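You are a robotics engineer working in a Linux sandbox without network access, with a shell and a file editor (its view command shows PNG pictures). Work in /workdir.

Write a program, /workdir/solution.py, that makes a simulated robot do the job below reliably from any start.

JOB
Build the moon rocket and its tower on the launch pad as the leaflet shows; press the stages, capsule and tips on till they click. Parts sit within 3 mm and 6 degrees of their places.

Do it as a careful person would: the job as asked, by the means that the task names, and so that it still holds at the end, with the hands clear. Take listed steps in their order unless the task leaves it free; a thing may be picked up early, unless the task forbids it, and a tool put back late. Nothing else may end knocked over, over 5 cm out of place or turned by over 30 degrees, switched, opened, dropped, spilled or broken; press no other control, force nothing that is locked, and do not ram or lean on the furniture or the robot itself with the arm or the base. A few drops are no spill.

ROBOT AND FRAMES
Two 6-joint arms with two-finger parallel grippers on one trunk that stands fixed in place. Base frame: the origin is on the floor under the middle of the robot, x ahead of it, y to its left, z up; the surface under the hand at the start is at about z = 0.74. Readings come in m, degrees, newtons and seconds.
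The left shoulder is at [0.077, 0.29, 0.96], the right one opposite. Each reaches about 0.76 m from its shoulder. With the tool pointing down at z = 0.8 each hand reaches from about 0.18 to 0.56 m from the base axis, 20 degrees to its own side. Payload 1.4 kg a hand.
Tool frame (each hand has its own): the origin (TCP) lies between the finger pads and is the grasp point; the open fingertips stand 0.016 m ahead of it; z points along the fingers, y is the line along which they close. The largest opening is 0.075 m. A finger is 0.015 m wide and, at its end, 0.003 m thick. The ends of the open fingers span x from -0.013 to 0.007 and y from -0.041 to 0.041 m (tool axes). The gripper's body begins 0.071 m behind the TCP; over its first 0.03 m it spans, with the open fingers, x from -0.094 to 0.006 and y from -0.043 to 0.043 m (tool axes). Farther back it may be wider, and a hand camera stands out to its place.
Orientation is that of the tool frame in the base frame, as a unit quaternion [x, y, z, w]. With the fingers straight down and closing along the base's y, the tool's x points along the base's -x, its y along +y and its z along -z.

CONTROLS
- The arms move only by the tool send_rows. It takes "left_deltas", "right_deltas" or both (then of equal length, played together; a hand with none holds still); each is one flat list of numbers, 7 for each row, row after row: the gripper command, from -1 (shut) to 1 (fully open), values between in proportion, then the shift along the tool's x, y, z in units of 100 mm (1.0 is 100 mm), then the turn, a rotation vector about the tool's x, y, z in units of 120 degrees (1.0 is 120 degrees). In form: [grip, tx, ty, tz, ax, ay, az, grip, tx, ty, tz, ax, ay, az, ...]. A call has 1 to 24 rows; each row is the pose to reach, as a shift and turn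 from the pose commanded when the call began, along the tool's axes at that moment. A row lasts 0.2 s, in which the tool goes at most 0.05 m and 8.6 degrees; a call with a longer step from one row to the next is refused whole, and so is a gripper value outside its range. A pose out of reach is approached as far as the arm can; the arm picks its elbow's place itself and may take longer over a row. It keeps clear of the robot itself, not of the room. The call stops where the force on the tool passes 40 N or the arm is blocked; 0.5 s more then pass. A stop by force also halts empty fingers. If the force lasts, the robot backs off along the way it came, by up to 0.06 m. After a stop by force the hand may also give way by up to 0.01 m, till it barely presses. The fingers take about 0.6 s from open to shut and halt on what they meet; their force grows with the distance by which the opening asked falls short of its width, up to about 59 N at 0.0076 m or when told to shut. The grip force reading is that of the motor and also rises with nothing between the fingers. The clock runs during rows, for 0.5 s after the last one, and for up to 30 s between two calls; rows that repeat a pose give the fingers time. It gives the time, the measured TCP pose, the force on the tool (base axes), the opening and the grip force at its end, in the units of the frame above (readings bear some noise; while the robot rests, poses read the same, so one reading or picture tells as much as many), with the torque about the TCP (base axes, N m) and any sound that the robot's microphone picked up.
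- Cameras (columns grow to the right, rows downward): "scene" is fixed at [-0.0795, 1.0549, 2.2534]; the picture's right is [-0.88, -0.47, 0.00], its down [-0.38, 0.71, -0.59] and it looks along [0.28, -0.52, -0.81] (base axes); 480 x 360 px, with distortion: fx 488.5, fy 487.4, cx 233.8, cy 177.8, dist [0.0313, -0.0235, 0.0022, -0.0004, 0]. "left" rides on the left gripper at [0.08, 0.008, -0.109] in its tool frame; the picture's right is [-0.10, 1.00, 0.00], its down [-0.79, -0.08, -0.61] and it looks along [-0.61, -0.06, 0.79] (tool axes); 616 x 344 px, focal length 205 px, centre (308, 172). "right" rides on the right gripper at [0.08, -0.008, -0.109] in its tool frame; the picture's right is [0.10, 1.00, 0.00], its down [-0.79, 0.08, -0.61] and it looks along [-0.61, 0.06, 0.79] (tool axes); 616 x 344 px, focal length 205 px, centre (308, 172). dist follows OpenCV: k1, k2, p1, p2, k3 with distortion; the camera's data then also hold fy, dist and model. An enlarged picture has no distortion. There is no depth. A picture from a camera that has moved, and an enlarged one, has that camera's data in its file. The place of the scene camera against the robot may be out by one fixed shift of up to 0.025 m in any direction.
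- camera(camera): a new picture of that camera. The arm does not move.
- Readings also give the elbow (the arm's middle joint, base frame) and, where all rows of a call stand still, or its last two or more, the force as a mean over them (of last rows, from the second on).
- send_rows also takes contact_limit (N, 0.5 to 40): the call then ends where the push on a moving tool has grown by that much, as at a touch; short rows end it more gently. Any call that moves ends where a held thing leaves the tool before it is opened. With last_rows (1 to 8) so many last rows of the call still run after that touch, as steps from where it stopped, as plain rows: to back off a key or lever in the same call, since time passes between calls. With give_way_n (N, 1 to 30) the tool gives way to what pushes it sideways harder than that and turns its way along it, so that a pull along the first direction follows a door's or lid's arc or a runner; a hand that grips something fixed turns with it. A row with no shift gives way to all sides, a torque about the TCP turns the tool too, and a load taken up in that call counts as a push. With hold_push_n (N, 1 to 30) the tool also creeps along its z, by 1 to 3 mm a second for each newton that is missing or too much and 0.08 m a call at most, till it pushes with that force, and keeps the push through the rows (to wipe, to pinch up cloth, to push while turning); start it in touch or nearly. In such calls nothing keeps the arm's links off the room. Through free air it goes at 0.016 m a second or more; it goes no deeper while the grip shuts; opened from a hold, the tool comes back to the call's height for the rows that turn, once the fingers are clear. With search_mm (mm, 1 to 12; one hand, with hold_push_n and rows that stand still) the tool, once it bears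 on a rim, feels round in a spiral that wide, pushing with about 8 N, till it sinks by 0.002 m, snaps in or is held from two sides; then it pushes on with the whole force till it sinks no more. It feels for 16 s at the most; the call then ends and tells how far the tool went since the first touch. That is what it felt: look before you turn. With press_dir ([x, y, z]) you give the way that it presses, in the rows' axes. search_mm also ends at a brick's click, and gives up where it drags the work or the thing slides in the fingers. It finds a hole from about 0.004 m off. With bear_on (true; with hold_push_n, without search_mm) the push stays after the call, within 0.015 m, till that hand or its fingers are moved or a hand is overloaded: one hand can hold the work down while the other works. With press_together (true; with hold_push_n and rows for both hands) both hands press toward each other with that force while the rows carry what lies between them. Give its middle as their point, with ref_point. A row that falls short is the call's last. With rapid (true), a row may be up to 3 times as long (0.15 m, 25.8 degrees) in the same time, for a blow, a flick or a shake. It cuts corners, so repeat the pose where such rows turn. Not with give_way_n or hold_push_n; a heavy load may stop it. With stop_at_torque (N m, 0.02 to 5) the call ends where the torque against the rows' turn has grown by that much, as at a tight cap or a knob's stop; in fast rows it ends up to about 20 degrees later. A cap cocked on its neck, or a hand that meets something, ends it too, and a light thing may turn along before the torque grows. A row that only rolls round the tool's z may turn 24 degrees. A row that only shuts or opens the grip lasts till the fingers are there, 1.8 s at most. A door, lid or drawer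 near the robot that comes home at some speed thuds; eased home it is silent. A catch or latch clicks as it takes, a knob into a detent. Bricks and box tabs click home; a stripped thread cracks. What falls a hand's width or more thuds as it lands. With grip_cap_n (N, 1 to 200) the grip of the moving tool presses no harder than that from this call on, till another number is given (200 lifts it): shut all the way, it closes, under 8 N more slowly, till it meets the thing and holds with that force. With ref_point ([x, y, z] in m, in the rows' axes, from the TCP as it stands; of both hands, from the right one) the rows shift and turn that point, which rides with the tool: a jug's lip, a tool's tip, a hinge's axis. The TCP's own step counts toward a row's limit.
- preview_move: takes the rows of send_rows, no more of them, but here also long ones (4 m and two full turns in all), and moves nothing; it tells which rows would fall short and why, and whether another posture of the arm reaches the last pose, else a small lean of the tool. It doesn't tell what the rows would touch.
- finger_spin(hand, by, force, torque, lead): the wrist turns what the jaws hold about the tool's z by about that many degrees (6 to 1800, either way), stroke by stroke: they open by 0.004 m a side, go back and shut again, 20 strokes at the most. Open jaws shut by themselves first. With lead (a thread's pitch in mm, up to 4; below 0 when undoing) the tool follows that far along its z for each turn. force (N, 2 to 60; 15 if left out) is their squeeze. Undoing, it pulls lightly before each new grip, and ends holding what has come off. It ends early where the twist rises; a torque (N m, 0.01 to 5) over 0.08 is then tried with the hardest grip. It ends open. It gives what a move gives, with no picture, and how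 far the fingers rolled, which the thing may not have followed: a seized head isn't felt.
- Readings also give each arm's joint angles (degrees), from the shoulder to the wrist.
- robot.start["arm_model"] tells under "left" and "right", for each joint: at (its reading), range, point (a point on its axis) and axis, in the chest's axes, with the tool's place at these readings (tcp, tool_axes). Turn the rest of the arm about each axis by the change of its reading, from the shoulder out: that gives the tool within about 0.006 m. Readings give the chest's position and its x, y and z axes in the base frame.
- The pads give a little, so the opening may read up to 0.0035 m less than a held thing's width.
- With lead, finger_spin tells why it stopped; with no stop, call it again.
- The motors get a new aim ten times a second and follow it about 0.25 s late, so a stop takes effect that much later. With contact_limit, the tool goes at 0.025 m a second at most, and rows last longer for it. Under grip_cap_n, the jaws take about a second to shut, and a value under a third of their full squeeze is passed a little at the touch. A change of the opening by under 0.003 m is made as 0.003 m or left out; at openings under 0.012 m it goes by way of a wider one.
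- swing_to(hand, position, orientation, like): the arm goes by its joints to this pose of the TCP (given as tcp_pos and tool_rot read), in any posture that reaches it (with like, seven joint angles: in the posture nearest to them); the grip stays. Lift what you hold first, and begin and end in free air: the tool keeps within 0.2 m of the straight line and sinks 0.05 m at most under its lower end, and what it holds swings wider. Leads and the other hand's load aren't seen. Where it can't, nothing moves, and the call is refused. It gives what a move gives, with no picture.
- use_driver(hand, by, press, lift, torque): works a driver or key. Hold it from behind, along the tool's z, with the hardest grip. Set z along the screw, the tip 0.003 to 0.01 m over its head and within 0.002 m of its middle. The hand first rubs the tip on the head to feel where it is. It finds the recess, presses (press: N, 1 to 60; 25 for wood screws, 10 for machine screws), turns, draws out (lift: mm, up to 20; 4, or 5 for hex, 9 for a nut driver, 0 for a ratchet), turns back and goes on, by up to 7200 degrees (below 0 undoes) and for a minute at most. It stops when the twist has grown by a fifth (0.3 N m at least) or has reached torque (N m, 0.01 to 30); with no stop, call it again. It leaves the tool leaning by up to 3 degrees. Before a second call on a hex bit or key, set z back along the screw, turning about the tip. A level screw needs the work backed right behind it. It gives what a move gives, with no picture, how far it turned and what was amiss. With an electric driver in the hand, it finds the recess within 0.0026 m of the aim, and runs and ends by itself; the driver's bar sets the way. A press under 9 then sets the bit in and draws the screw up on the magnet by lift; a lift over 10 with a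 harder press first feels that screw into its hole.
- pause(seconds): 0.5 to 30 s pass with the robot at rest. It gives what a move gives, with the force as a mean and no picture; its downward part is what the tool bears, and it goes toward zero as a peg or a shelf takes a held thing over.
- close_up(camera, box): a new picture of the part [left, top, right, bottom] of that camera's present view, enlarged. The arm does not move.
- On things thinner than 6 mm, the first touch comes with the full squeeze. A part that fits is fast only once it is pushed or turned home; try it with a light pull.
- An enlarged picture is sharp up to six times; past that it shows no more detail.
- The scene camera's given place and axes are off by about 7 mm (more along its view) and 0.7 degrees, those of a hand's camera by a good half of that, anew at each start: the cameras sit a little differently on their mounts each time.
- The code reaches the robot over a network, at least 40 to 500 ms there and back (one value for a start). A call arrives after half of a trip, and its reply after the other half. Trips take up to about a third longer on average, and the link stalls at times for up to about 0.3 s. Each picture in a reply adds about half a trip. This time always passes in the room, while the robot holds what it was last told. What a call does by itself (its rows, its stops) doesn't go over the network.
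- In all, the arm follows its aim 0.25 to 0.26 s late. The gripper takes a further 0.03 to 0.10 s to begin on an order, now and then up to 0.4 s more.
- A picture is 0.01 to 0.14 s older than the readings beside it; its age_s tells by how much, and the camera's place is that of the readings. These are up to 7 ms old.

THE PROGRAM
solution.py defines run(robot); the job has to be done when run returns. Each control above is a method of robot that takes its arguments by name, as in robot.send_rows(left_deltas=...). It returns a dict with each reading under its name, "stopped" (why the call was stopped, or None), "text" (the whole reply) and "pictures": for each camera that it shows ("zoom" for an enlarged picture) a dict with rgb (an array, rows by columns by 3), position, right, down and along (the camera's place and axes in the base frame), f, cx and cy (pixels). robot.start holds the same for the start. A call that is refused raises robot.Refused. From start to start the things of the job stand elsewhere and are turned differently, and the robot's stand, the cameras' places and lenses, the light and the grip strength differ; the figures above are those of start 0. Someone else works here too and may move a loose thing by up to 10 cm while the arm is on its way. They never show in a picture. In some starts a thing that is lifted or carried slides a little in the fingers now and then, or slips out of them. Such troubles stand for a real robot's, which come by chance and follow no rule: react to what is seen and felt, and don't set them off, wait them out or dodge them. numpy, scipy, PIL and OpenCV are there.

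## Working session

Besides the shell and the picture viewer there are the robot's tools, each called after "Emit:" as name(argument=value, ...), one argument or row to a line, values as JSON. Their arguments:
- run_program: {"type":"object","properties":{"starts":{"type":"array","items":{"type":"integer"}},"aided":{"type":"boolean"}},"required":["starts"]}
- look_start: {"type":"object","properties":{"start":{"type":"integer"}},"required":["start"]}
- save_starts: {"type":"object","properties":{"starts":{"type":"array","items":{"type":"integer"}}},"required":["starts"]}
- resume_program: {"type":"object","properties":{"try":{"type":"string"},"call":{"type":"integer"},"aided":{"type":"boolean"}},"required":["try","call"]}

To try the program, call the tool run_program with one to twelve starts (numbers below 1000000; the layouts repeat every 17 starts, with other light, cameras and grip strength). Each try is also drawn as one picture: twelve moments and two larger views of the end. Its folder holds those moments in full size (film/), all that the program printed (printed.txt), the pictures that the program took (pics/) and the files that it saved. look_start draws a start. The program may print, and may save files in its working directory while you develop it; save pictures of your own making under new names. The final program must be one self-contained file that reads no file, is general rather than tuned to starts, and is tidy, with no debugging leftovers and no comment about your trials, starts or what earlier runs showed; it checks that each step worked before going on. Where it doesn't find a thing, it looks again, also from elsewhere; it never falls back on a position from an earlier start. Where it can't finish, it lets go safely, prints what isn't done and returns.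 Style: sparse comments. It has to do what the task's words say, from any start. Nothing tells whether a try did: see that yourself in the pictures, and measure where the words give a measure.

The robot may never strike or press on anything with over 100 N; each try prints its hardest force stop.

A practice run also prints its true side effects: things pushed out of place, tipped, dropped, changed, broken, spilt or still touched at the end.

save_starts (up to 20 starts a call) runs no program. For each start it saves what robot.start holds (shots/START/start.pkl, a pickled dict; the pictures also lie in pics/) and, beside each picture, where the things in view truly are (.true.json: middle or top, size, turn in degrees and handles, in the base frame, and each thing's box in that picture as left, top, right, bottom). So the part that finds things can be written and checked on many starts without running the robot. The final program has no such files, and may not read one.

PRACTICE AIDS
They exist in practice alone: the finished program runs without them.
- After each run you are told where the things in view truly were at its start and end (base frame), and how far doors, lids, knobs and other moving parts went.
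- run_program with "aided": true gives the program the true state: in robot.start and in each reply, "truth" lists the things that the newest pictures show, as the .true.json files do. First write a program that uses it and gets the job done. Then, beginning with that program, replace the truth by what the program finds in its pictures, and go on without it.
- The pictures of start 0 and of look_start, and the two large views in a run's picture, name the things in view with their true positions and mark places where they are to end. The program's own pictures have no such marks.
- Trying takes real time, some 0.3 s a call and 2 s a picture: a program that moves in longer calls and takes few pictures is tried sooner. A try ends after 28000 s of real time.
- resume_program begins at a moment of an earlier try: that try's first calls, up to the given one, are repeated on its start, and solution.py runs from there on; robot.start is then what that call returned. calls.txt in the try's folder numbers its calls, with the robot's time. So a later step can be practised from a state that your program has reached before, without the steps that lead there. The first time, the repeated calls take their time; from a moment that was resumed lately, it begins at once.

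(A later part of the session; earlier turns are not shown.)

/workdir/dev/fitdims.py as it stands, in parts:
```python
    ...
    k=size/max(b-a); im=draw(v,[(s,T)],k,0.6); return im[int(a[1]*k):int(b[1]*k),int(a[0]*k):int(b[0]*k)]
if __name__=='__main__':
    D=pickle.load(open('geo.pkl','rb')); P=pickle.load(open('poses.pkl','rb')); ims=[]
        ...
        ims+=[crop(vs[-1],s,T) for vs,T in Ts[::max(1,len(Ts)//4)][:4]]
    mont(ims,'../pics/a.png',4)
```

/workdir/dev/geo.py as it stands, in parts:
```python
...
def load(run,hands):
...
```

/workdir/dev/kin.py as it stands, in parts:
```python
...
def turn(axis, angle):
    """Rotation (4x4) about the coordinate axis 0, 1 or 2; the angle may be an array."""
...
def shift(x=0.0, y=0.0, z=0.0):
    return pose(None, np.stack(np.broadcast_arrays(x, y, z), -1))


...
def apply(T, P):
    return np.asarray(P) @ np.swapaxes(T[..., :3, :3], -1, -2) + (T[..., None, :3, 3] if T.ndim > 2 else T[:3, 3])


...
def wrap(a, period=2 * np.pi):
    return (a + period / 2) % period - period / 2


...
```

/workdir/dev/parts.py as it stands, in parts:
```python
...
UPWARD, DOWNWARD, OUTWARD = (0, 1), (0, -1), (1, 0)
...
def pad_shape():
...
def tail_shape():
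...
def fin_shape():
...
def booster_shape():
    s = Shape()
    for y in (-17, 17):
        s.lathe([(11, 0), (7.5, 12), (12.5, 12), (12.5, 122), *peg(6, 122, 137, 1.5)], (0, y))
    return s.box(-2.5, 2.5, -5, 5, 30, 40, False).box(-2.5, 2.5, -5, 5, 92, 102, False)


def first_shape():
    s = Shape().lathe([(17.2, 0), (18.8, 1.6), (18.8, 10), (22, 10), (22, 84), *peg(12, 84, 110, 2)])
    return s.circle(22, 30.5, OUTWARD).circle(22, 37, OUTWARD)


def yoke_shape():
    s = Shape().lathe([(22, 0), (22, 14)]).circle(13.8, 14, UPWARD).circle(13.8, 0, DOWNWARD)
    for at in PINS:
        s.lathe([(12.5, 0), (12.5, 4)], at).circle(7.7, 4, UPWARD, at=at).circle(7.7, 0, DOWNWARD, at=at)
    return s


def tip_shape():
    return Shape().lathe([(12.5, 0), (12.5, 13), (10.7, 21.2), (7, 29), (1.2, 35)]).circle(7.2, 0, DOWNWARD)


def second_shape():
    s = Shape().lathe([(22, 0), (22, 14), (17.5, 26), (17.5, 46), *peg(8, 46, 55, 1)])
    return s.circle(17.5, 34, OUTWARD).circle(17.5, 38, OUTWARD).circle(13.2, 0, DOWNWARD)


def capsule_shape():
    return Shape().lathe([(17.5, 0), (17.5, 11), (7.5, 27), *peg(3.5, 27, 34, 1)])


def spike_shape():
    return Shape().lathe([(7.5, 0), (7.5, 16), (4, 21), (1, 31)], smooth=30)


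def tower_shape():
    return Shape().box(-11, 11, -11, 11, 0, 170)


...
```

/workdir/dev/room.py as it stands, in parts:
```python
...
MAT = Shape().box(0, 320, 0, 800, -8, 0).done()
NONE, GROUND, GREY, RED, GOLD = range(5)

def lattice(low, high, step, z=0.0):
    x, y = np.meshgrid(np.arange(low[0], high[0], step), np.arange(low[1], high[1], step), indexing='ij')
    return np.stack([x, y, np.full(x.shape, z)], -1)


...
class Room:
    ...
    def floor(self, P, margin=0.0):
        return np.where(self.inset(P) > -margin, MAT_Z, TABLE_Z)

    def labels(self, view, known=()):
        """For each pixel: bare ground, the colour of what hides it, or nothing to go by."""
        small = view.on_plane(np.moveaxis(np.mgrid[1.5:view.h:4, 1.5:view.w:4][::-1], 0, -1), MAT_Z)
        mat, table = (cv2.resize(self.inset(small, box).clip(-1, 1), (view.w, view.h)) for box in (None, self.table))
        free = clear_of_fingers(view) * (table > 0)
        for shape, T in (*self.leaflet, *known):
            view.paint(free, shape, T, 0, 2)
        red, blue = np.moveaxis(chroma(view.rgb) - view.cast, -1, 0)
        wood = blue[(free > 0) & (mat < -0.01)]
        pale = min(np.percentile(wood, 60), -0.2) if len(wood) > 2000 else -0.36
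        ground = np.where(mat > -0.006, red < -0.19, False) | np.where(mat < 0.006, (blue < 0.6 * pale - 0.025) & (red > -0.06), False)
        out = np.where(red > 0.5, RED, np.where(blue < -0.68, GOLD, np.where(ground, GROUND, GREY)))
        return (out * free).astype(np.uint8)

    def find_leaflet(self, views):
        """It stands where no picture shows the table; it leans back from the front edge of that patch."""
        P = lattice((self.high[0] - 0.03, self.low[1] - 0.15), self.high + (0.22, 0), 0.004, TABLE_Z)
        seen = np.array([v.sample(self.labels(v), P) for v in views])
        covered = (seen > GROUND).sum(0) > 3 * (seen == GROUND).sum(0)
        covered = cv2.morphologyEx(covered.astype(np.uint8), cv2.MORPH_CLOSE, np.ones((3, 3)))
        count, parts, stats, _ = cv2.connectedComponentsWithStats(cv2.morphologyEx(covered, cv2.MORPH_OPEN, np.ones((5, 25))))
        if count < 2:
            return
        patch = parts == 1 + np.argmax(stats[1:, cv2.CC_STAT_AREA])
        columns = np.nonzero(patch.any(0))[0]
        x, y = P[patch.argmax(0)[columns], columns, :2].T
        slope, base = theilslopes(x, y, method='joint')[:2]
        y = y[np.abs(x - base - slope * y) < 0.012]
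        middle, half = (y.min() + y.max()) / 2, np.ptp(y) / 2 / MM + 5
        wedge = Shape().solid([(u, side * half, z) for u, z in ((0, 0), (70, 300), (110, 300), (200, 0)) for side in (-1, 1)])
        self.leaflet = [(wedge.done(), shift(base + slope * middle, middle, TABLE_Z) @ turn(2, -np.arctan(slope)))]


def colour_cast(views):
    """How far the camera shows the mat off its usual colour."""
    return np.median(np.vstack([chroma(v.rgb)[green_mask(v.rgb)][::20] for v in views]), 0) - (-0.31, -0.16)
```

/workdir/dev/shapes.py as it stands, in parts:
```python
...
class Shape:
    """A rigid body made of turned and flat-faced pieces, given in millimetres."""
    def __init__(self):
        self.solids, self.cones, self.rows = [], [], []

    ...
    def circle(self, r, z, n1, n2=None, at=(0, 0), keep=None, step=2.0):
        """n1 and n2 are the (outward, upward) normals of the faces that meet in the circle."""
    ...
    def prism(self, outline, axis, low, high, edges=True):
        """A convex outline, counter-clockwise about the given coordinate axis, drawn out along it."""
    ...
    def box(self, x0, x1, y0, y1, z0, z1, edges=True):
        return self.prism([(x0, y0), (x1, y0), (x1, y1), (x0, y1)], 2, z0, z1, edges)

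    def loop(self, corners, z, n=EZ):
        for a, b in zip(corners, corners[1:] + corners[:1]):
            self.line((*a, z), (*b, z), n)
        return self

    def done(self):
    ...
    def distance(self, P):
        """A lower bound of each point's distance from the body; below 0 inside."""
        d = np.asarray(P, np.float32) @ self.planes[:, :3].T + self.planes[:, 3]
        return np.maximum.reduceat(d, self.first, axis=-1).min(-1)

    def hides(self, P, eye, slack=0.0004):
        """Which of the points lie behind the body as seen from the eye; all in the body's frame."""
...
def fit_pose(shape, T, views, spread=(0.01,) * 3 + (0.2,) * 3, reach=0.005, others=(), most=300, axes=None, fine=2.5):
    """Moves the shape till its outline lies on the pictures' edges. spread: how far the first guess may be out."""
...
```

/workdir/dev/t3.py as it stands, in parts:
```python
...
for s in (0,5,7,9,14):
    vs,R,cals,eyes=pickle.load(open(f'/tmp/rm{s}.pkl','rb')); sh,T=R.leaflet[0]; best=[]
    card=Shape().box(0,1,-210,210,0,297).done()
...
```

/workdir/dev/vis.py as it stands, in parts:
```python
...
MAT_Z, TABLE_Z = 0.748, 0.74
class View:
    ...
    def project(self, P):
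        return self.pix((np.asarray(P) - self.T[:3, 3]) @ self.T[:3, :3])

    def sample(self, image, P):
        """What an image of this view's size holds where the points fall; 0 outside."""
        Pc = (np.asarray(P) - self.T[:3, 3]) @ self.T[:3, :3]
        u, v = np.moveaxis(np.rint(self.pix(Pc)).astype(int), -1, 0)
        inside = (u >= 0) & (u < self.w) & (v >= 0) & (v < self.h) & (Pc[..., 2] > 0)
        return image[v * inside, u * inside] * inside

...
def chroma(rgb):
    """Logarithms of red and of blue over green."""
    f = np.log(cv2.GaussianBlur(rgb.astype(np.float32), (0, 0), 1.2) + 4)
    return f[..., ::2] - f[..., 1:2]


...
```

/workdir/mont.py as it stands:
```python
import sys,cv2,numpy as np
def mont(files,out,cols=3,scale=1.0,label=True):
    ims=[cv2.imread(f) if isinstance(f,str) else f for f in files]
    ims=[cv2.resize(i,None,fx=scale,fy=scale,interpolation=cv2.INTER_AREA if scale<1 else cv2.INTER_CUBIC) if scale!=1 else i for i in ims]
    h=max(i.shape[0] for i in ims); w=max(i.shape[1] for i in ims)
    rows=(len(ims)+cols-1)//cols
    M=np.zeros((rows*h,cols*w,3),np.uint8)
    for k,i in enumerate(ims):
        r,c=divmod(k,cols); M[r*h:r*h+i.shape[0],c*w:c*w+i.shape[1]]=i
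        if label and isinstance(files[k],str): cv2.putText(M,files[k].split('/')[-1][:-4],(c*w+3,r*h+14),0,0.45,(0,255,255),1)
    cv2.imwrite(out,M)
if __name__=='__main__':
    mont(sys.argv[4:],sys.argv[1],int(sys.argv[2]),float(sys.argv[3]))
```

View /workdir/pics/a.png

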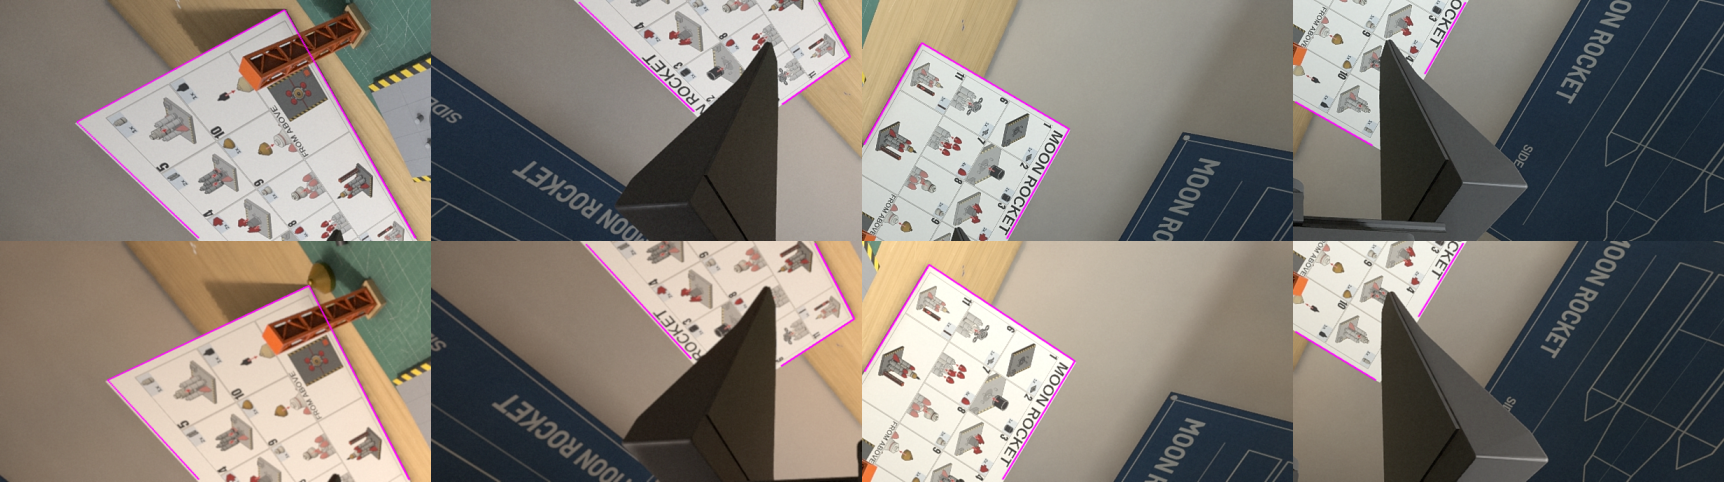

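```bash
cd /workdir/dev; python3 - <<'E'
s=open('room.py').read()
a=s.index("        middle, half =");b=s.index("def colour_cast")
s=s[:a]+'''        middle = (y.min() + y.max()) / 2
        lean = shift(z=0.007) @ turn(1, rad(29))
        T = shift(base + slope * middle - 0.009, middle, TABLE_Z) @ turn(2, -np.arctan(slope)) @ lean
        self.leaflet = [(LEAFLET, fit_pose(CARD, T, views, (0.006, 0.02, 1e-5, 1e-5, 1e-5, 0.03), 0.02).T @ inv(lean))]


'''+s[b:]
s=s.replace("NONE, GROUND","""CARD = Shape().box(0, 1, -210, 210, 0, 297).done()
LEAFLET = Shape().prism([(0, -6), (272, 138), (272, 156), (0, 260)], 1, -214, 214, False).done()
NONE, GROUND""")
open('room.py','w').write(s)
E
cat > find.py <<'E'
from room import *

LEVELS = np.array([4, 12, 24, 42, 75, 115]) * MM
CELL = 0.003


class Kind:
    """A sort of part. fold: how many turns about its axis look alike (0: all); tilts: how it can rest."""

    def __init__(self, name, shape, colour, fold, tilts, dark=False):
        self.name, self.shape, self.colour, self.fold, self.dark = name, shape.done(), colour, fold, dark
        self.rests = []
        for tilt in tilts:
            T = turn(1, rad(tilt)) @ shift(*-shape.middle)
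            self.rests.append(shift(z=-apply(T, shape.points)[:, 2].min()) @ T)
        P = lattice((-shape.radius - 0.01,) * 2, (shape.radius + 0.01,) * 2, 0.002)
        P = np.concatenate([P.reshape(-1, 3) + EZ * z for z in LEVELS])
        rng = np.random.default_rng(0)
        self.patterns = []
        for rest in self.rests:
            d = shape.distance(apply(inv(rest), P))
            column = d.reshape(len(LEVELS), -1)
            above = np.minimum.accumulate(column[::-1])[::-1].ravel()
            self.patterns.append([rng.permutation(P[m])[:70] for m in (d < -0.0005, (above > 0.003) & (d < 0.007))])
        P = rng.uniform(shape.low, shape.high, (4000, 3))
        self.core = P[shape.distance(P) < -0.001][:200]

    def yaws(self, rest):
        upright = rest[2, 2] > 0.99
        span = 2 * np.pi / (self.fold if upright and self.fold else 1)
        step = min(0.35, 0.007 / self.shape.radius)
        return np.zeros(1) if upright and not self.fold else np.linspace(0, span, int(span / step) + 1, endpoint=False)


PAD = Kind('launch pad', pad_shape(), GREY, 1, [0])
TOWER = Kind('launch tower', tower_shape(), RED, 4, [0, 90])
BOOSTER = Kind('booster pair', booster_shape(), GREY, 2, [0, 90])
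FIRST = Kind('first stage', first_shape(), GREY, 0, [0, 90])
YOKE = Kind('yoke', yoke_shape(), GREY, 2, [0])
SECOND = Kind('second stage', second_shape(), GREY, 0, [0, 98, 112])
TAIL = Kind('tail unit', tail_shape(), GREY, 2, [0, 90], True)
FIN = Kind('fin', fin_shape(), RED, 1, [0])
CAPSULE = Kind('capsule', capsule_shape(), GOLD, 0, [0, 122])
TIP = Kind('booster tip', tip_shape(), RED, 0, [0, 101])
SPIKE = Kind('spike', spike_shape(), GREY, 0, [0, 90], True)
KIT = [PAD, TOWER, BOOSTER, BOOSTER, FIRST, YOKE, SECOND, TAIL, FIN, FIN, CAPSULE, TIP, TIP, TIP, TIP, SPIKE]


def views_of(point, views, count=5):
    """The pictures that show the point largest."""
    def size(v):
        uv, away = v.project(point), point - v.T[:3, 3]
        inside = min(*uv, v.w - uv[0], v.h - uv[1]) > -15 and away @ v.T[:3, 2] > 0
        hidden = any(shape.hides(apply(inv(T), point[None]), apply(inv(T), v.T[:3, 3]))[0] for shape, T, _ in v.near)
        return v.f / norm(away) * inside * (0.4 if hidden else 1)
    sizes = np.array([size(v) for v in views])
    return [views[i] for i in np.argsort(-sizes)[:count] if sizes[i] > 0.3 * sizes.max()]


class Search:
    """Finds parts in a patch of the table: colours voted into cells propose poses, and edges settle them."""

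    def __init__(self, room, views, low, high, known=()):
        self.room, self.views, self.known = room, views, list(known)
        self.labels = {id(v): room.labels(v, known) for v in views}
        self.ground = lattice(low, high, CELL)
        self.ground[..., 2] = room.floor(self.ground)
        self.votes = np.zeros((5, len(LEVELS)) + self.ground.shape[:2], np.float32)
        cells = np.ones(self.ground.shape[:2], bool)
        for level, z in enumerate(LEVELS):
            seen = np.array([v.sample(self.labels[id(v)], self.ground[cells] + EZ * z) for v in views])
            self.votes[:, level, cells] = [(seen == label).sum(0) for label in range(5)]
            if level == 0:
                cells = cv2.dilate(np.uint8(self.votes[2:, 0].sum(0) > self.votes[GROUND, 0]), np.ones((9, 9))) > 0
                self.votes[GROUND, 1:, ~cells] = 1

    def proposals(self, kind, count):
        seen, ground, own = self.votes[1:].sum(0), self.votes[GROUND], self.votes[kind.colour]
        inside = (own - ground + 0.3 * (seen - own - ground) + 0.05) / (seen + 0.2)
        outside = (np.minimum(1, 1.5 * ground / (seen + 0.01)) * seen + 0.08) / (seen + 0.2)
        likely = cv2.dilate(np.uint8(inside[:2].max(0) > 0.3), np.ones((5, 5))) > 0
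        for shape, T in self.known:
            near = likely & (norm(self.ground - apply(T, shape.middle), axis=-1) < shape.radius + 0.02)
            likely[near] = shape.distance(apply(inv(T), self.ground[near] + EZ * 0.008)) > 0.002
        rim = int(kind.shape.radius / CELL) + 6
        maps = [np.pad(m, ((0, 0), (rim, rim), (rim, rim)), constant_values=c) for m, c in ((inside, 0), (outside, 0.4))]
        i, j = np.nonzero(likely)
        flat, found = np.ravel_multi_index((0 * i, i + rim, j + rim), maps[0].shape), []
        for rest, pattern in zip(kind.rests, kind.patterns):
            for yaw in kind.yaws(rest):
                cells, score = np.arange(len(flat)), 0
                for values, P in zip(maps, pattern):
                    u, v = np.rint(apply(turn(2, yaw), P)[:, :2] / CELL).astype(int).T
                    steps = (np.searchsorted(LEVELS, P[:, 2]) * values.shape[1] + u) * values.shape[2] + v
                    mean = values.ravel()[flat[cells, None] + steps].mean(1)
                    keep = mean > 0.1
                    cells, score = cells[keep], (score + mean)[keep]
                for k in np.argsort(-score)[:60]:
                    found.append((score[k], self.ground[i[cells[k]], j[cells[k]]], yaw, rest))
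        chosen = []
        for score, at, yaw, rest in sorted(found, key=lambda f: -f[0]):
            alike = [c for c in chosen if norm(c[1] - at) < 0.012 + 0.25 * kind.shape.radius]
            if len(alike) < 3 and not any(c[3] is rest and abs(wrap(c[2] - yaw)) < 0.9 for c in alike):
                chosen.append((score, at, yaw, rest))
                if len(chosen) == count:
                    break
        return [(score, shift(*at) @ turn(2, yaw) @ rest) for score, at, yaw, rest in chosen]

    def judge(self, kind, T):
        views = views_of(apply(T, kind.shape.middle), self.views)
        fit = fit_pose(kind.shape, T, views, (0.006, 0.006, 0.003, 0.1, 0.1, 0.2), 0.007, self.known, 200)
        seen = np.concatenate([v.sample(self.labels[id(v)], apply(fit.T, kind.core)) for v in views] or [[]])
        fit.colour = (seen == kind.colour).sum() / max((seen != NONE).sum(), 30)
        return fit

    def find(self, kind, count=5):
        fits = [(self.judge(kind, T), s) for s, T in self.proposals(kind, count)]
        return sorted(fits, key=lambda f: -f[0].score * f[0].colour)
E
cat > t4.py <<'E'
from tools import *
from find import *
import json,glob
NAME={'launch pad':PAD,'tail unit':TAIL,'tail fin':FIN,'short booster pair':BOOSTER,'booster yoke':YOKE,'launch tower':TOWER,'first stage':FIRST,'red booster tip':TIP,'second stage':SECOND,'crew capsule':CAPSULE,'nose spike':SPIKE}
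def truth(s,R):
    th=json.load(open(f'/workdir/shots/{s%17}/pics/000_scene.true.json'))['things']
    tw=[t for t in th if t['name']=='launch tower'][0]; A=shift(*(R.low+(0.2625,0.225)))@turn(2,-rad(tw['yaw']+90))@shift(-tw['centre'][0],-tw['centre'][1])
    return [(NAME[t['name']],apply(A,t['centre']),t) for t in th]
if __name__=='__main__':
  for s in map(int,sys.argv[1:]):
    vs,R,cals,eyes=pickle.load(open(f'/tmp/rm{s}.pkl','rb')); R.leaflet=[]; R.find_leaflet(vs); tr=truth(s,R); t0=time.time()
    S=Search(R,vs,R.table[0],R.high+(0.1,0.14)); print(s,'%.1f'%(time.time()-t0))
    for k in KIT:
        t0=time.time(); fits=S.find(k); txt=''
        for f,p in fits:
            m=apply(f.T,k.shape.middle); d=min(norm(m-c) for kk,c,t in tr if kk is k)
            txt+=' | %s%.2f %.2f p%.1f t%3d'%('*' if d<0.012 else ' ',f.score,f.colour,p,deg(np.arccos(f.T[2,2])))
        print('%-13s'%k.name,txt,'%.1fs'%(time.time()-t0))
        if fits: S.known.append((k.shape,fits[0][0].T))
E
python3 t4.py 0 6
```

```text
0 0.8
launch pad     | *0.64 0.99 p1.5 t  0 | *0.42 0.97 p1.5 t  0 |  0.14 0.84 p1.4 t  1 |  0.12 0.79 p1.3 t  3 |  0.09 0.80 p1.4 t  1 0.5s
launch tower   | *0.41 0.91 p1.3 t  1 | *0.32 0.90 p1.3 t  1 |  0.25 0.67 p1.2 t  2 |  0.20 0.47 p1.2 t  0 |  0.16 0.50 p1.3 t  0 0.2s
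booster pair   | *0.71 0.99 p1.5 t  0 | *0.68 1.00 p1.6 t  0 |  0.34 0.70 p1.2 t  0 |  0.16 0.74 p1.2 t 95 |  0.18 0.61 p1.2 t 88 0.4s
booster pair   | *0.72 0.99 p1.5 t  0 | *0.68 1.00 p1.6 t  0 |  0.34 0.70 p1.2 t  0 |  0.16 0.74 p1.2 t 95 |  0.18 0.61 p1.2 t 88 0.4s
first stage    |  0.24 0.83 p1.4 t  2 |  0.19 0.97 p1.4 t  4 |  0.24 0.76 p1.4 t 92 |  0.22 0.80 p1.4 t 88 |  0.19 0.79 p1.4 t  4 0.3s
yoke           |  0.27 0.74 p1.5 t  2 |  0.23 0.86 p1.6 t  4 |  0.19 0.85 p1.6 t  6 |  0.18 0.85 p1.7 t  3 |  0.18 0.75 p1.5 t  2 0.2s
second stage   | *0.72 0.96 p1.6 t 97 | *0.40 0.97 p1.6 t107 |  0.27 0.96 p1.6 t118 |  0.26 0.89 p1.4 t 94 | *0.19 0.87 p1.5 t114 0.3s
tail unit      |  0.23 0.96 p1.4 t 96 |  0.24 0.78 p1.4 t 88 |  0.17 0.85 p1.4 t  7 |  0.17 0.80 p1.4 t 87 |  0.15 0.75 p1.4 t 94 0.3s
fin            | *0.63 0.88 p1.3 t  0 | *0.60 0.79 p1.2 t  3 |  0.26 0.74 p1.2 t  3 |  0.23 0.68 p1.2 t  2 |  0.19 0.76 p1.2 t  1 0.1s
fin            | *0.60 0.79 p1.2 t  3 | *0.51 0.79 p1.3 t  3 |  0.26 0.74 p1.2 t  3 |  0.23 0.68 p1.2 t  2 |  0.19 0.76 p1.2 t  1 0.1s
capsule        | *0.72 0.73 p1.7 t  0 |  0.42 0.69 p1.3 t132 | *0.39 0.67 p1.7 t115 | *0.35 0.65 p1.7 t123 |  0.27 0.66 p1.3 t122 0.2s
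booster tip    | *0.80 0.96 p1.7 t100 | *0.67 1.00 p1.8 t101 | *0.35 0.98 p1.8 t  3 | *0.29 0.92 p1.8 t103 | *0.27 0.88 p1.8 t104 0.2s
booster tip    | *0.75 1.00 p1.7 t100 | *0.67 1.00 p1.8 t101 | *0.42 0.97 p1.6 t103 | *0.35 0.98 p1.8 t  3 | *0.29 0.92 p1.8 t103 0.2s
booster tip    | *0.80 1.00 p1.6 t100 | *0.67 1.00 p1.8 t101 | *0.35 0.98 p1.8 t  3 |  0.35 0.96 p1.6 t 94 | *0.29 0.92 p1.8 t103 0.1s
booster tip    | *0.67 1.00 p1.8 t101 | *0.68 0.98 p1.4 t102 | *0.35 0.98 p1.8 t  3 | *0.29 0.92 p1.8 t103 |  0.26 0.86 p1.4 t102 0.2s
spike          | *0.76 0.98 p1.8 t 90 |  0.41 0.89 p1.8 t 96 |  0.32 0.98 p1.7 t 87 |  0.29 0.99 p1.7 t 89 |  0.25 0.99 p1.7 t 92 0.2s
6 0.7
launch pad     | *0.75 0.98 p1.5 t  0 | *0.61 0.96 p1.6 t  0 |  0.12 0.86 p1.4 t  1 |  0.09 0.82 p1.3 t  1 |  0.09 0.76 p1.4 t  1 0.4s
launch tower   | *0.42 0.97 p1.3 t  0 | *0.39 0.89 p1.2 t  0 |  0.24 0.34 p1.2 t  0 |  0.25 0.31 p1.1 t  1 |  0.22 0.25 p0.8 t 85 0.2s
booster pair   | *0.70 0.97 p1.4 t 89 | *0.58 0.97 p1.5 t  0 | *0.39 0.98 p1.4 t  0 |  0.38 0.85 p1.4 t 91 |  0.21 0.80 p1.3 t 87 0.3s
booster pair   | *0.70 0.97 p1.4 t 89 | *0.58 0.97 p1.5 t  0 | *0.39 0.98 p1.4 t  0 |  0.35 0.84 p1.4 t 91 |  0.21 0.80 p1.3 t 87 0.3s
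first stage    | *0.71 1.00 p1.5 t 89 | *0.22 0.97 p1.5 t 84 |  0.25 0.71 p1.4 t 87 |  0.17 0.84 p1.4 t  4 |  0.12 0.71 p1.4 t 87 0.2s
yoke           |  0.16 0.85 p1.8 t  5 |  0.16 0.80 p1.7 t  3 |  0.13 0.83 p1.8 t  6 |  0.14 0.77 p1.5 t  8 |  0.13 0.76 p1.6 t  5 0.2s
second stage   |  0.34 1.00 p1.5 t113 |  0.24 0.93 p1.5 t119 |  0.24 0.83 p1.5 t100 |  0.22 0.87 p1.4 t108 |  0.19 0.91 p1.5 t 99 0.2s
tail unit      |  0.21 0.85 p1.5 t 86 |  0.17 0.96 p1.4 t  5 |  0.22 0.76 p1.4 t 90 |  0.18 0.85 p1.4 t  6 |  0.14 0.98 p1.4 t 11 0.2s
fin            | *0.68 0.84 p1.2 t  0 | *0.53 0.67 p1.2 t  2 |  0.27 0.76 p1.1 t  4 |  0.25 0.67 p1.3 t  4 |  0.24 0.66 p1.1 t  0 0.2s
fin            | *0.53 0.67 p1.2 t  2 |  0.27 0.77 p1.1 t  9 |  0.27 0.76 p1.1 t  4 |  0.25 0.67 p1.3 t  4 |  0.24 0.66 p1.1 t  0 0.2s
capsule        |  0.49 0.77 p1.5 t127 | *0.32 0.73 p1.5 t120 | *0.27 0.72 p1.5 t122 |  0.20 0.71 p1.3 t121 |  0.19 0.53 p1.1 t115 0.2s
booster tip    | *0.80 0.99 p1.8 t100 | *0.77 0.99 p1.8 t 99 | *0.74 1.00 p1.7 t100 | *0.38 0.92 p1.8 t103 | *0.34 0.88 p1.7 t 99 0.2s
booster tip    | *0.77 0.99 p1.8 t 99 | *0.74 1.00 p1.7 t100 | *0.47 0.94 p1.7 t 95 | *0.42 0.98 p1.7 t  3 | *0.38 0.92 p1.8 t103 0.2s
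booster tip    | *0.74 1.00 p1.7 t100 | *0.74 0.98 p1.6 t100 | *0.47 0.94 p1.7 t 95 | *0.48 0.91 p1.6 t 92 | *0.38 0.93 p1.6 t102 0.2s
booster tip    | *0.74 0.98 p1.6 t100 | *0.38 0.93 p1.6 t102 | *0.34 0.98 p1.5 t  7 |  0.36 0.46 p1.3 t100 |  0.32 0.41 p1.3 t 97 0.2s
spike          | *0.59 0.76 p1.9 t 90 | *0.42 0.99 p1.8 t  0 | *0.39 0.77 p1.9 t 90 |  0.26 0.98 p1.7 t 87 |  0.21 0.91 p1.7 t 87 0.2s
```

```bash
cd /workdir/dev; cat > t3.py <<'E'
from t4 import *
ims=[]
for s in (0,6,12,10):
    vs,R,cals,eyes=pickle.load(open(f'/tmp/rm{s}.pkl','rb')); R.leaflet=[]; R.find_leaflet(vs); tr=truth(s,R)
    S=Search(R,vs,R.table[0],R.high+(0.1,0.14)); S.known.append((PAD.shape,S.find(PAD)[0][0].T))
    seen, ground, own = S.votes[1:].sum(0), S.votes[GROUND], S.votes[GREY]
    inside = (own - ground + 0.3 * (seen - own - ground) + 0.05) / (seen + 0.2)
    for lv in (1,):
        im=cv2.resize(np.uint8(127+127*inside[lv][::-1,::-1]),None,fx=2,fy=2,interpolation=cv2.INTER_NEAREST); im=cv2.cvtColor(im,cv2.COLOR_GRAY2BGR)
        px=lambda p:tuple(((S.ground[-1,-1,:2]-p[:2])/CELL*2)[::-1].astype(int).tolist())
        for k,c in ((FIRST,(0,0,255)),(YOKE,(0,255,0)),(TAIL,(255,0,0))):
            for sc,T in S.proposals(k,8): cv2.circle(im,px(apply(T,k.shape.middle)),3,c,-1)
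            cv2.circle(im,px([c for kk,c,t in tr if kk is k][0]),12,c,1)
        ims.append(im)
mont(ims,'../pics/a.png',2,1)
E
python3 t3.py
```

```text
(no output)
```

View /workdir/pics/a.png

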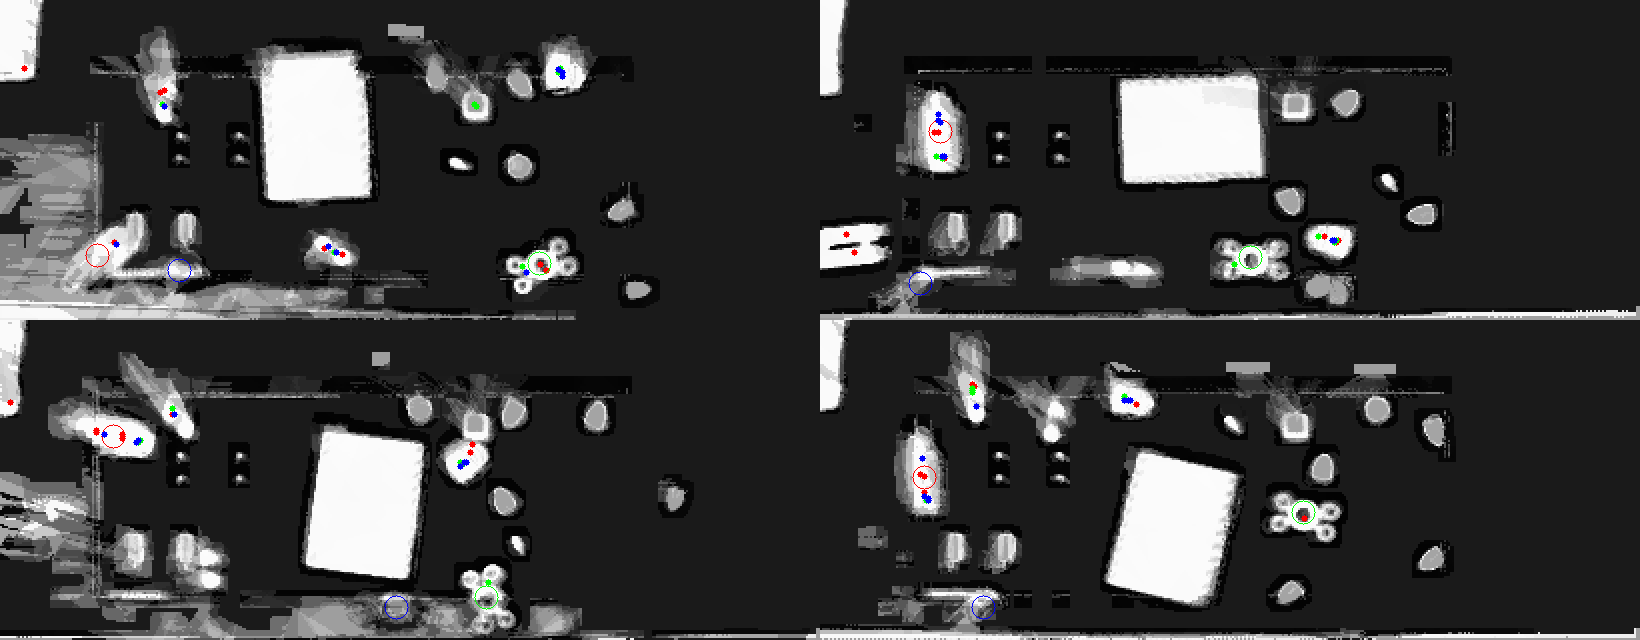

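```bash
cd /workdir/dev; cat > t3.py <<'E'
from t4 import *
ims=[]
COL=np.array([[0,0,0],[60,110,40],[255,255,255],[0,0,255],[0,220,255]],np.uint8)
for s in (0,6,12,10):
    vs,R,cals,eyes=pickle.load(open(f'/tmp/rm{s}.pkl','rb')); R.leaflet=[]; R.find_leaflet(vs); tr=truth(s,R)
    c=[c for kk,c,t in tr if kk is TAIL][0]
    for v in views_of(c,vs,4):
        u=v.project(c); f=lambda im:cv2.getRectSubPix(im,(160,160),tuple(u.tolist()))
        ims+=[f(np.ascontiguousarray(v.rgb[:,:,::-1])),f(COL[R.labels(v)])]
mont(ims,'../pics/a.png',8,1.2)
E
python3 t3.py
```

```text
(no output)
```

View /workdir/pics/a.png

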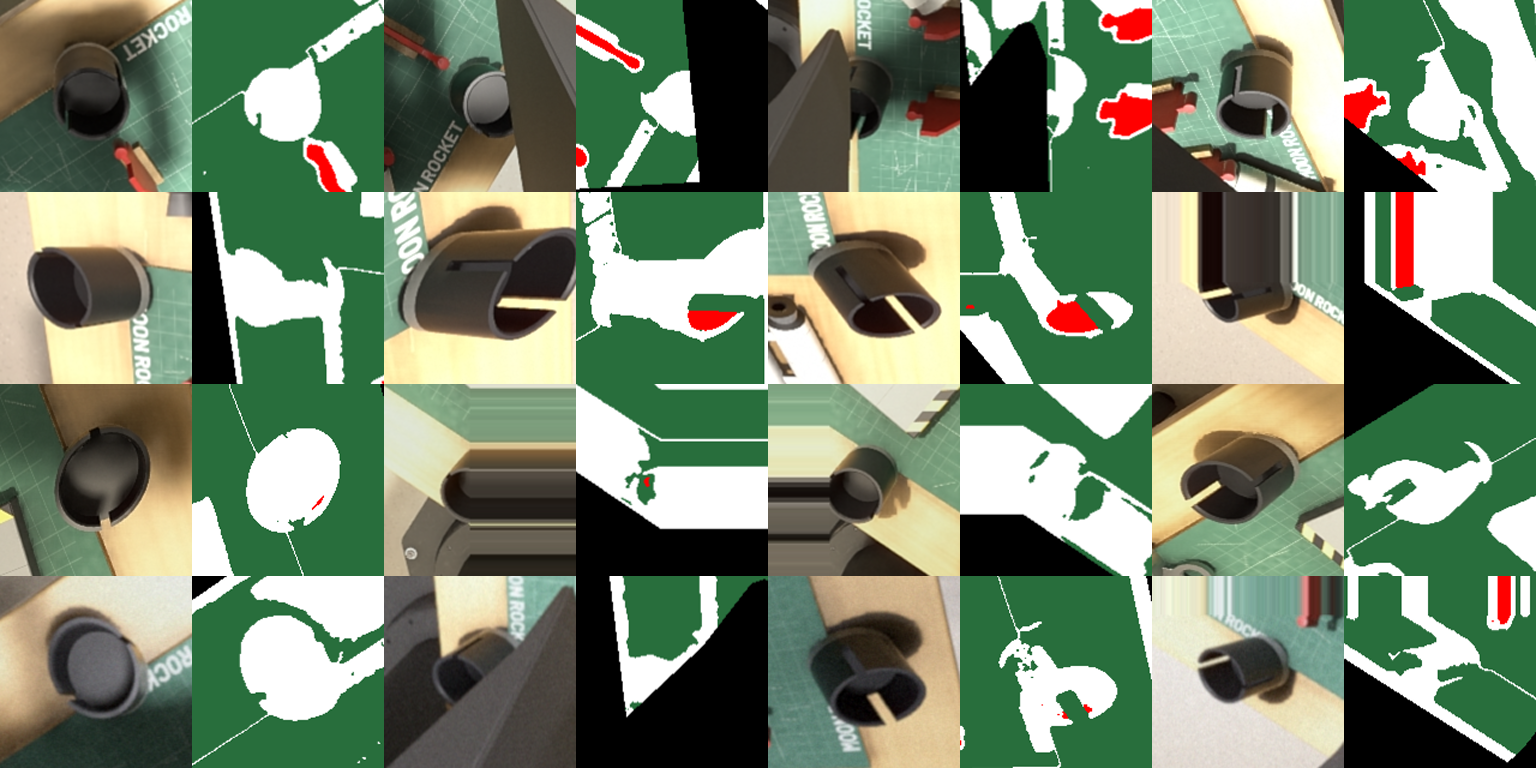

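```bash
cd /workdir/dev; python3 - <<'E'
s=open('room.py').read()
s=s.replace("NONE, GROUND, GREY, RED, GOLD = range(5)","NONE, GROUND, GREY, DARK, RED, GOLD = range(6)")
a=s.index("        red, blue = np.moveaxis");b=s.index("    def find_leaflet")
s=s[:a]+'''        light = cv2.GaussianBlur(view.rgb, (0, 0), 1.2).max(2)
        red, blue = np.moveaxis(chroma(view.rgb) - view.cast * (light[..., None] < 245), -1, 0)
        green = (red < -0.19) & (mat > -0.006)
        wood = blue[(free > 0) & (mat < -0.01)]
        pale = min(np.percentile(wood, 60), -0.2) if len(wood) > 2000 else -0.36
        wood = (blue < np.where(light < 245, 0.6 * pale - 0.025, -0.1)) & (red > -0.06) & (mat < 0.006)
        levels = [np.percentile(light[m], 60) if m.sum() > 1000 else usual for m, usual in ((green & (free > 0), 110), (wood & (free > 0), 190))]
        dark = light < np.where(mat > 0, 0.5 * levels[0], 0.42 * levels[1])
        out = np.select([(red > 0.5) & (light > 35), (blue < -0.68) & (light > 35), dark, green | wood], [RED, GOLD, DARK, GROUND], GREY)
        return (out * free).astype(np.uint8)

'''+s[b:]
open('room.py','w').write(s)
s=open('shapes.py').read()
s=s.replace("self.solids, self.cones, self.rows = [], [], []","self.solids, self.cones, self.rows, self.holes = [], [], [], []")
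s=s.replace('''    def loop(self''','''    def hole(self, r, top, at=(0, 0)):
        self.holes.append(np.r_[at, r] * MM)
        return self.circle(r, top, (0, 1), at=at).circle(r, 0, (0, -1), at=at)

    def loop(self''')
s=s.replace('''        return np.maximum.reduceat(d, self.first, axis=-1).min(-1)
''','''        d = np.maximum.reduceat(d, self.first, axis=-1).min(-1)
        for x, y, r in self.holes:
            d = np.maximum(d, r - np.hypot(P[..., 0] - x, P[..., 1] - y))
        return d
''')
open('shapes.py','w').write(s)
s=open('parts.py').read()
s=s.replace(".circle(13.8, 14, UPWARD).circle(13.8, 0, DOWNWARD)",".hole(13.8, 14)").replace(".circle(7.7, 4, UPWARD, at=at).circle(7.7, 0, DOWNWARD, at=at)",".hole(7.7, 4, at)")
open('parts.py','w').write(s)
s=open('find.py').read()
s=s.replace("LEVELS = np.array([4,","LEVELS = np.array([3,")
s=s.replace("tilts, dark=False)","tilts)").replace("self.fold, self.dark = name, shape.done(), colour, fold, dark","self.fold = name, shape.done(), colour, fold")
s=s.replace("GREY, 2, [0, 90], True","DARK, 2, [0, 90]").replace("GREY, 0, [0, 90], True","DARK, 0, [0, 90]")
s=s.replace("np.zeros((5, len","np.zeros((6, len").replace("for label in range(5)","for label in range(6)")
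s=s.replace('''        seen, ground, own = self.votes[1:].sum(0), self.votes[GROUND], self.votes[kind.colour]
        inside = (own - ground + 0.3 * (seen - own - ground) + 0.05) / (seen + 0.2)
        outside = (np.minimum(1, 1.5 * ground / (seen + 0.01)) * seen + 0.08) / (seen + 0.2)
''','''        seen, ground = self.votes[1:].sum(0), self.votes[GROUND] + 0.3 * self.votes[DARK]
        inside = (np.tensordot(AGREES[kind.colour], self.votes, 1) + 0.05) / (seen + 0.2)
        outside = (np.minimum(seen, 1.5 * ground) + 0.08) / (seen + 0.2)
''')
s=s.replace("CELL = 0.003\n","""CELL = 0.003
AGREES = {GREY: np.float32([0, -1, 1, 0.4, 0.2, 0.2]), DARK: np.float32([0, -0.7, 0.55, 1, 0.2, 0.2]),
          RED: np.float32([0, -1, 0.2, 0.2, 1, 0.3]), GOLD: np.float32([0, -1, 0.1, 0.1, 0.1, 1])}
""")
s=s.replace("inside[:2].max(0) > 0.3), np.ones((5, 5))","inside[:2].max(0) > 0.35), np.ones((11, 11) if kind.shape.holes else (3, 3))")
s=s.replace("fit.colour = (seen == kind.colour).sum() / max((seen != NONE).sum(), 30)","fit.colour = AGREES[kind.colour][seen.astype(int)].clip(0).sum() / max((seen != NONE).sum(), 30)")
open('find.py','w').write(s)
E
cat > t5.py <<'E'
from t4 import *
for s in map(int,sys.argv[1:]):
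    vs,R,cals,eyes=pickle.load(open(f'/tmp/rm{s}.pkl','rb')); R.leaflet=[]; R.find_leaflet(vs); tr=truth(s,R); t0=time.time()
    S=Search(R,vs,R.table[0],R.high+(0.1,0.14)); txt=''; left=list(tr)
    for k in KIT:
        fits=[(S.judge(k,T),i) for i,(sc,T) in enumerate(S.proposals(k,16))]
        ds=[[(norm(apply(f.T,k.shape.middle)-c)+(abs(deg(np.arccos(f.T[2,2]))-t['tilt'])>8),j) for j,(kk,c,t) in enumerate(left) if kk is k] for f,i in fits]
        good=[(f.score,i,f,min(d)[1]) for (f,i),d in zip(fits,ds) if min(d)[0]<0.012]; bad=[(f.score,f.colour) for (f,i),d in zip(fits,ds) if min(d)[0]>=0.012]
        g=max(good,key=lambda g:g[0]) if good else None
        txt+=' %s:%s/%s'%(k.name[-3:] if 'launch' in k.name or k is TIP else k.name[:3],'%2d,%2d#%d'%(g[0]*100,g[2].colour*100,g[1]) if g else 'MISS','%2d'%(100*max(bad)[0]) if bad else '')
        if g: S.known.append((k.shape,g[2].T)); left.pop(g[3])
    print(s,txt)
E
(python3 t5.py 0 1 2 3 4 5 6 7 8 > /tmp/o1 &  python3 t5.py 9 10 11 12 13 14 15 16 >/tmp/o2; wait); cat /tmp/o1 /tmp/o2
```

```text
0  pad:63,98#1/13 wer:52,91#3/27 boo:70,96#1/43 boo:67,97#0/71 fir:66,96#10/28 yok:70,99#0/23 sec:78,96#0/39 tai:58,83#2/24 fin:63,90#1/37 fin:61,82#7/51 cap:72,75#0/36 tip:79,95#3/38 tip:79,100#5/38 tip:75,99#4/50 tip:67,100#0/50 spi:75,79#0/46
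1  pad:66,95#1/11 wer:42,92#0/23 boo:62,90#3/42 boo:59,97#0/62 fir:75,97#0/35 yok:57,93#0/22 sec:31,92#4/35 tai:43,87#0/22 fin:62,84#1/24 fin:50,71#1/43 cap:58,89#0/34 tip:76,93#7/45 tip:75,97#2/36 tip:75,95#0/32 tip:67,98#1/44 spi:70,78#0/32
2  pad:76,98#1/12 wer:56,95#1/20 boo:76,96#3/48 boo:69,87#1/76 fir:17,87#1/31 yok:56,97#0/17 sec:70,94#2/40 tai:45,84#0/30 fin:72,92#1/36 fin:68,94#2/48 cap:56,86#0/28 tip:77,100#6/42 tip:74,99#3/42 tip:74,96#3/42 tip:50,96#0/46 spi:57,74#5/51
3  pad:72,95#0/12 wer:63,90#1/36 boo:70,93#0/43 boo:63,68#5/70 fir:71,96#2/26 yok:43,86#0/26 sec:70,93#1/35 tai:50,82#0/31 fin:64,91#1/31 fin:63,83#1/51 cap:66,91#0/34 tip:76,99#0/46 tip:76,96#6/46 tip:72,100#2/46 tip:70,99#0/40 spi:79,92#1/47
4  pad:74,96#1/12 wer:63,94#0/44 boo:78,96#6/51 boo:74,89#0/78 fir:78,100#0/44 yok:71,98#0/19 sec:78,96#0/32 tai:58,92#0/25 fin:63,89#0/57 fin:60,56#4/64 cap:MISS/43 tip:79,98#7/45 tip:78,98#1/45 tip:76,98#1/45 tip:73,100#0/75 spi:66,91#1/39
5  pad:20,93#0/13 wer:46,87#2/27 boo:69,87#14/51 boo:67,93#1/70 fir:68,99#0/35 yok:71,96#0/22 sec:20,84#5/27 tai:59,90#0/26 fin:71,74#5/45 fin:68,85#7/52 cap:71,91#0/32 tip:87,99#0/34 tip:86,98#2/34 tip:83,99#3/42 tip:71,99#0/46 spi:73,92#1/52
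6  pad:74,97#1/11 wer:50,86#1/27 boo:57,93#3/53 boo:46,85#0/57 fir:70,98#0/41 yok:72,95#0/48 sec:80,94#2/34 tai:27,92#1/24 fin:68,87#1/32 fin:65,73#1/51 cap:MISS/50 tip:80,99#0/37 tip:76,95#1/37 tip:74,100#2/37 tip:73,98#0/45 spi:48,93#0/44
7  pad:70,98#1/14 wer:58,92#0/22 boo:69,93#6/46 boo:MISS/69 fir:74,98#0/38 yok:73,97#0/25 sec:84,94#0/31 tai:51,86#2/21 fin:66,81#0/38 fin:61,91#0/45 cap:MISS/42 tip:81,96#9/46 tip:78,98#0/46 tip:70,95#0/46 tip:45,95#2/44 spi:69,75#0/55
8  pad:76,97#0/14 wer:68,85#3/20 boo:76,96#1/49 boo:74,92#0/76 fir:77,92#0/42 yok:73,98#0/23 sec:79,96#1/35 tai:59,92#0/33 fin:76,82#1/41 fin:64,93#1/52 cap:71,98#1/48 tip:83,94#9/30 tip:82,100#0/38 tip:80,96#3/38 tip:72,99#1/44 spi:70,77#3/45
9  pad:68,97#0/12 wer:44,90#0/16 boo:71,97#0/33 boo:62,74#3/71 fir:66,98#0/34 yok:66,98#0/24 sec:63,83#0/25 tai:47,85#0/16 fin:65,74#3/37 fin:63,82#1/69 cap:MISS/54 tip:75,97#5/36 tip:74,98#4/36 tip:71,96#0/36 tip:71,99#0/36 spi:69,79#1/56
10  pad:66,93#1/12 wer:50,91#0/27 boo:61,90#1/20 boo:60,97#0/61 fir:69,95#0/36 yok:68,96#0/18 sec:66,97#0/28 tai:MISS/30 fin:60,81#4/45 fin:54,89#1/45 cap:66,98#0/33 tip:81,98#0/52 tip:81,99#4/52 tip:71,100#3/52 tip:69,94#0/44 spi:66,76#5/38
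11  pad:74,98#1/12 wer:59,93#1/23 boo:68,98#0/49 boo:43,56#15/68 fir:71,97#0/37 yok:60,95#0/25 sec:24,94#1/30 tai:49,80#1/26 fin:58,91#0/26 fin:48,66#2/58 cap:59,81#0/53 tip:79,100#0/39 tip:73,99#0/35 tip:71,98#2/35 tip:39,96#2/40 spi:61,78#1/45
12  pad:70,98#1/13 wer:68,94#1/24 boo:75,99#0/45 boo:68,99#1/75 fir:77,99#0/25 yok:65,97#0/25 sec:34,97#6/32 tai:55,92#1/35 fin:69,72#9/39 fin:33,59#12/39 cap:MISS/39 tip:79,99#0/45 tip:78,95#0/45 tip:76,99#5/45 tip:74,99#0/46 spi:68,77#0/42
13  pad:74,97#1/15 wer:51,90#0/26 boo:78,99#3/61 boo:69,95#5/77 fir:79,99#1/32 yok:73,97#0/30 sec:81,96#0/33 tai:65,69#2/18 fin:67,91#2/43 fin:65,89#2/49 cap:78,89#2/37 tip:91,100#3/53 tip:82,93#4/53 tip:77,96#3/53 tip:MISS/54 spi:46,98#1/41
14  pad:68,98#1/29 wer:53,96#1/37 boo:67,82#6/41 boo:65,97#0/67 fir:72,98#0/29 yok:71,94#0/24 sec:70,97#8/34 tai:61,88#0/29 fin:65,78#3/39 fin:66,79#3/65 cap:76,73#0/35 tip:88,100#0/78 tip:81,96#5/78 tip:77,100#4/78 tip:43,92#1/78 spi:MISS/47
15  pad:71,95#1/14 wer:61,85#0/25 boo:61,98#0/45 boo:39,90#3/61 fir:72,99#0/35 yok:69,99#0/39 sec:20,89#1/28 tai:57,95#0/23 fin:60,95#1/49 fin:MISS/49 cap:68,99#1/54 tip:85,99#4/32 tip:82,100#3/32 tip:76,99#0/46 tip:75,92#0/46 spi:67,95#2/53
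16  pad:66,97#0/11 wer:69,95#1/30 boo:73,96#1/52 boo:71,94#0/73 fir:77,100#0/33 yok:77,93#0/20 sec:24,88#4/34 tai:61,97#0/29 fin:68,85#0/44 fin:62,81#8/51 cap:MISS/48 tip:86,95#10/47 tip:83,97#2/47 tip:82,97#0/38 tip:79,99#0/38 spi:74,82#1/54
```

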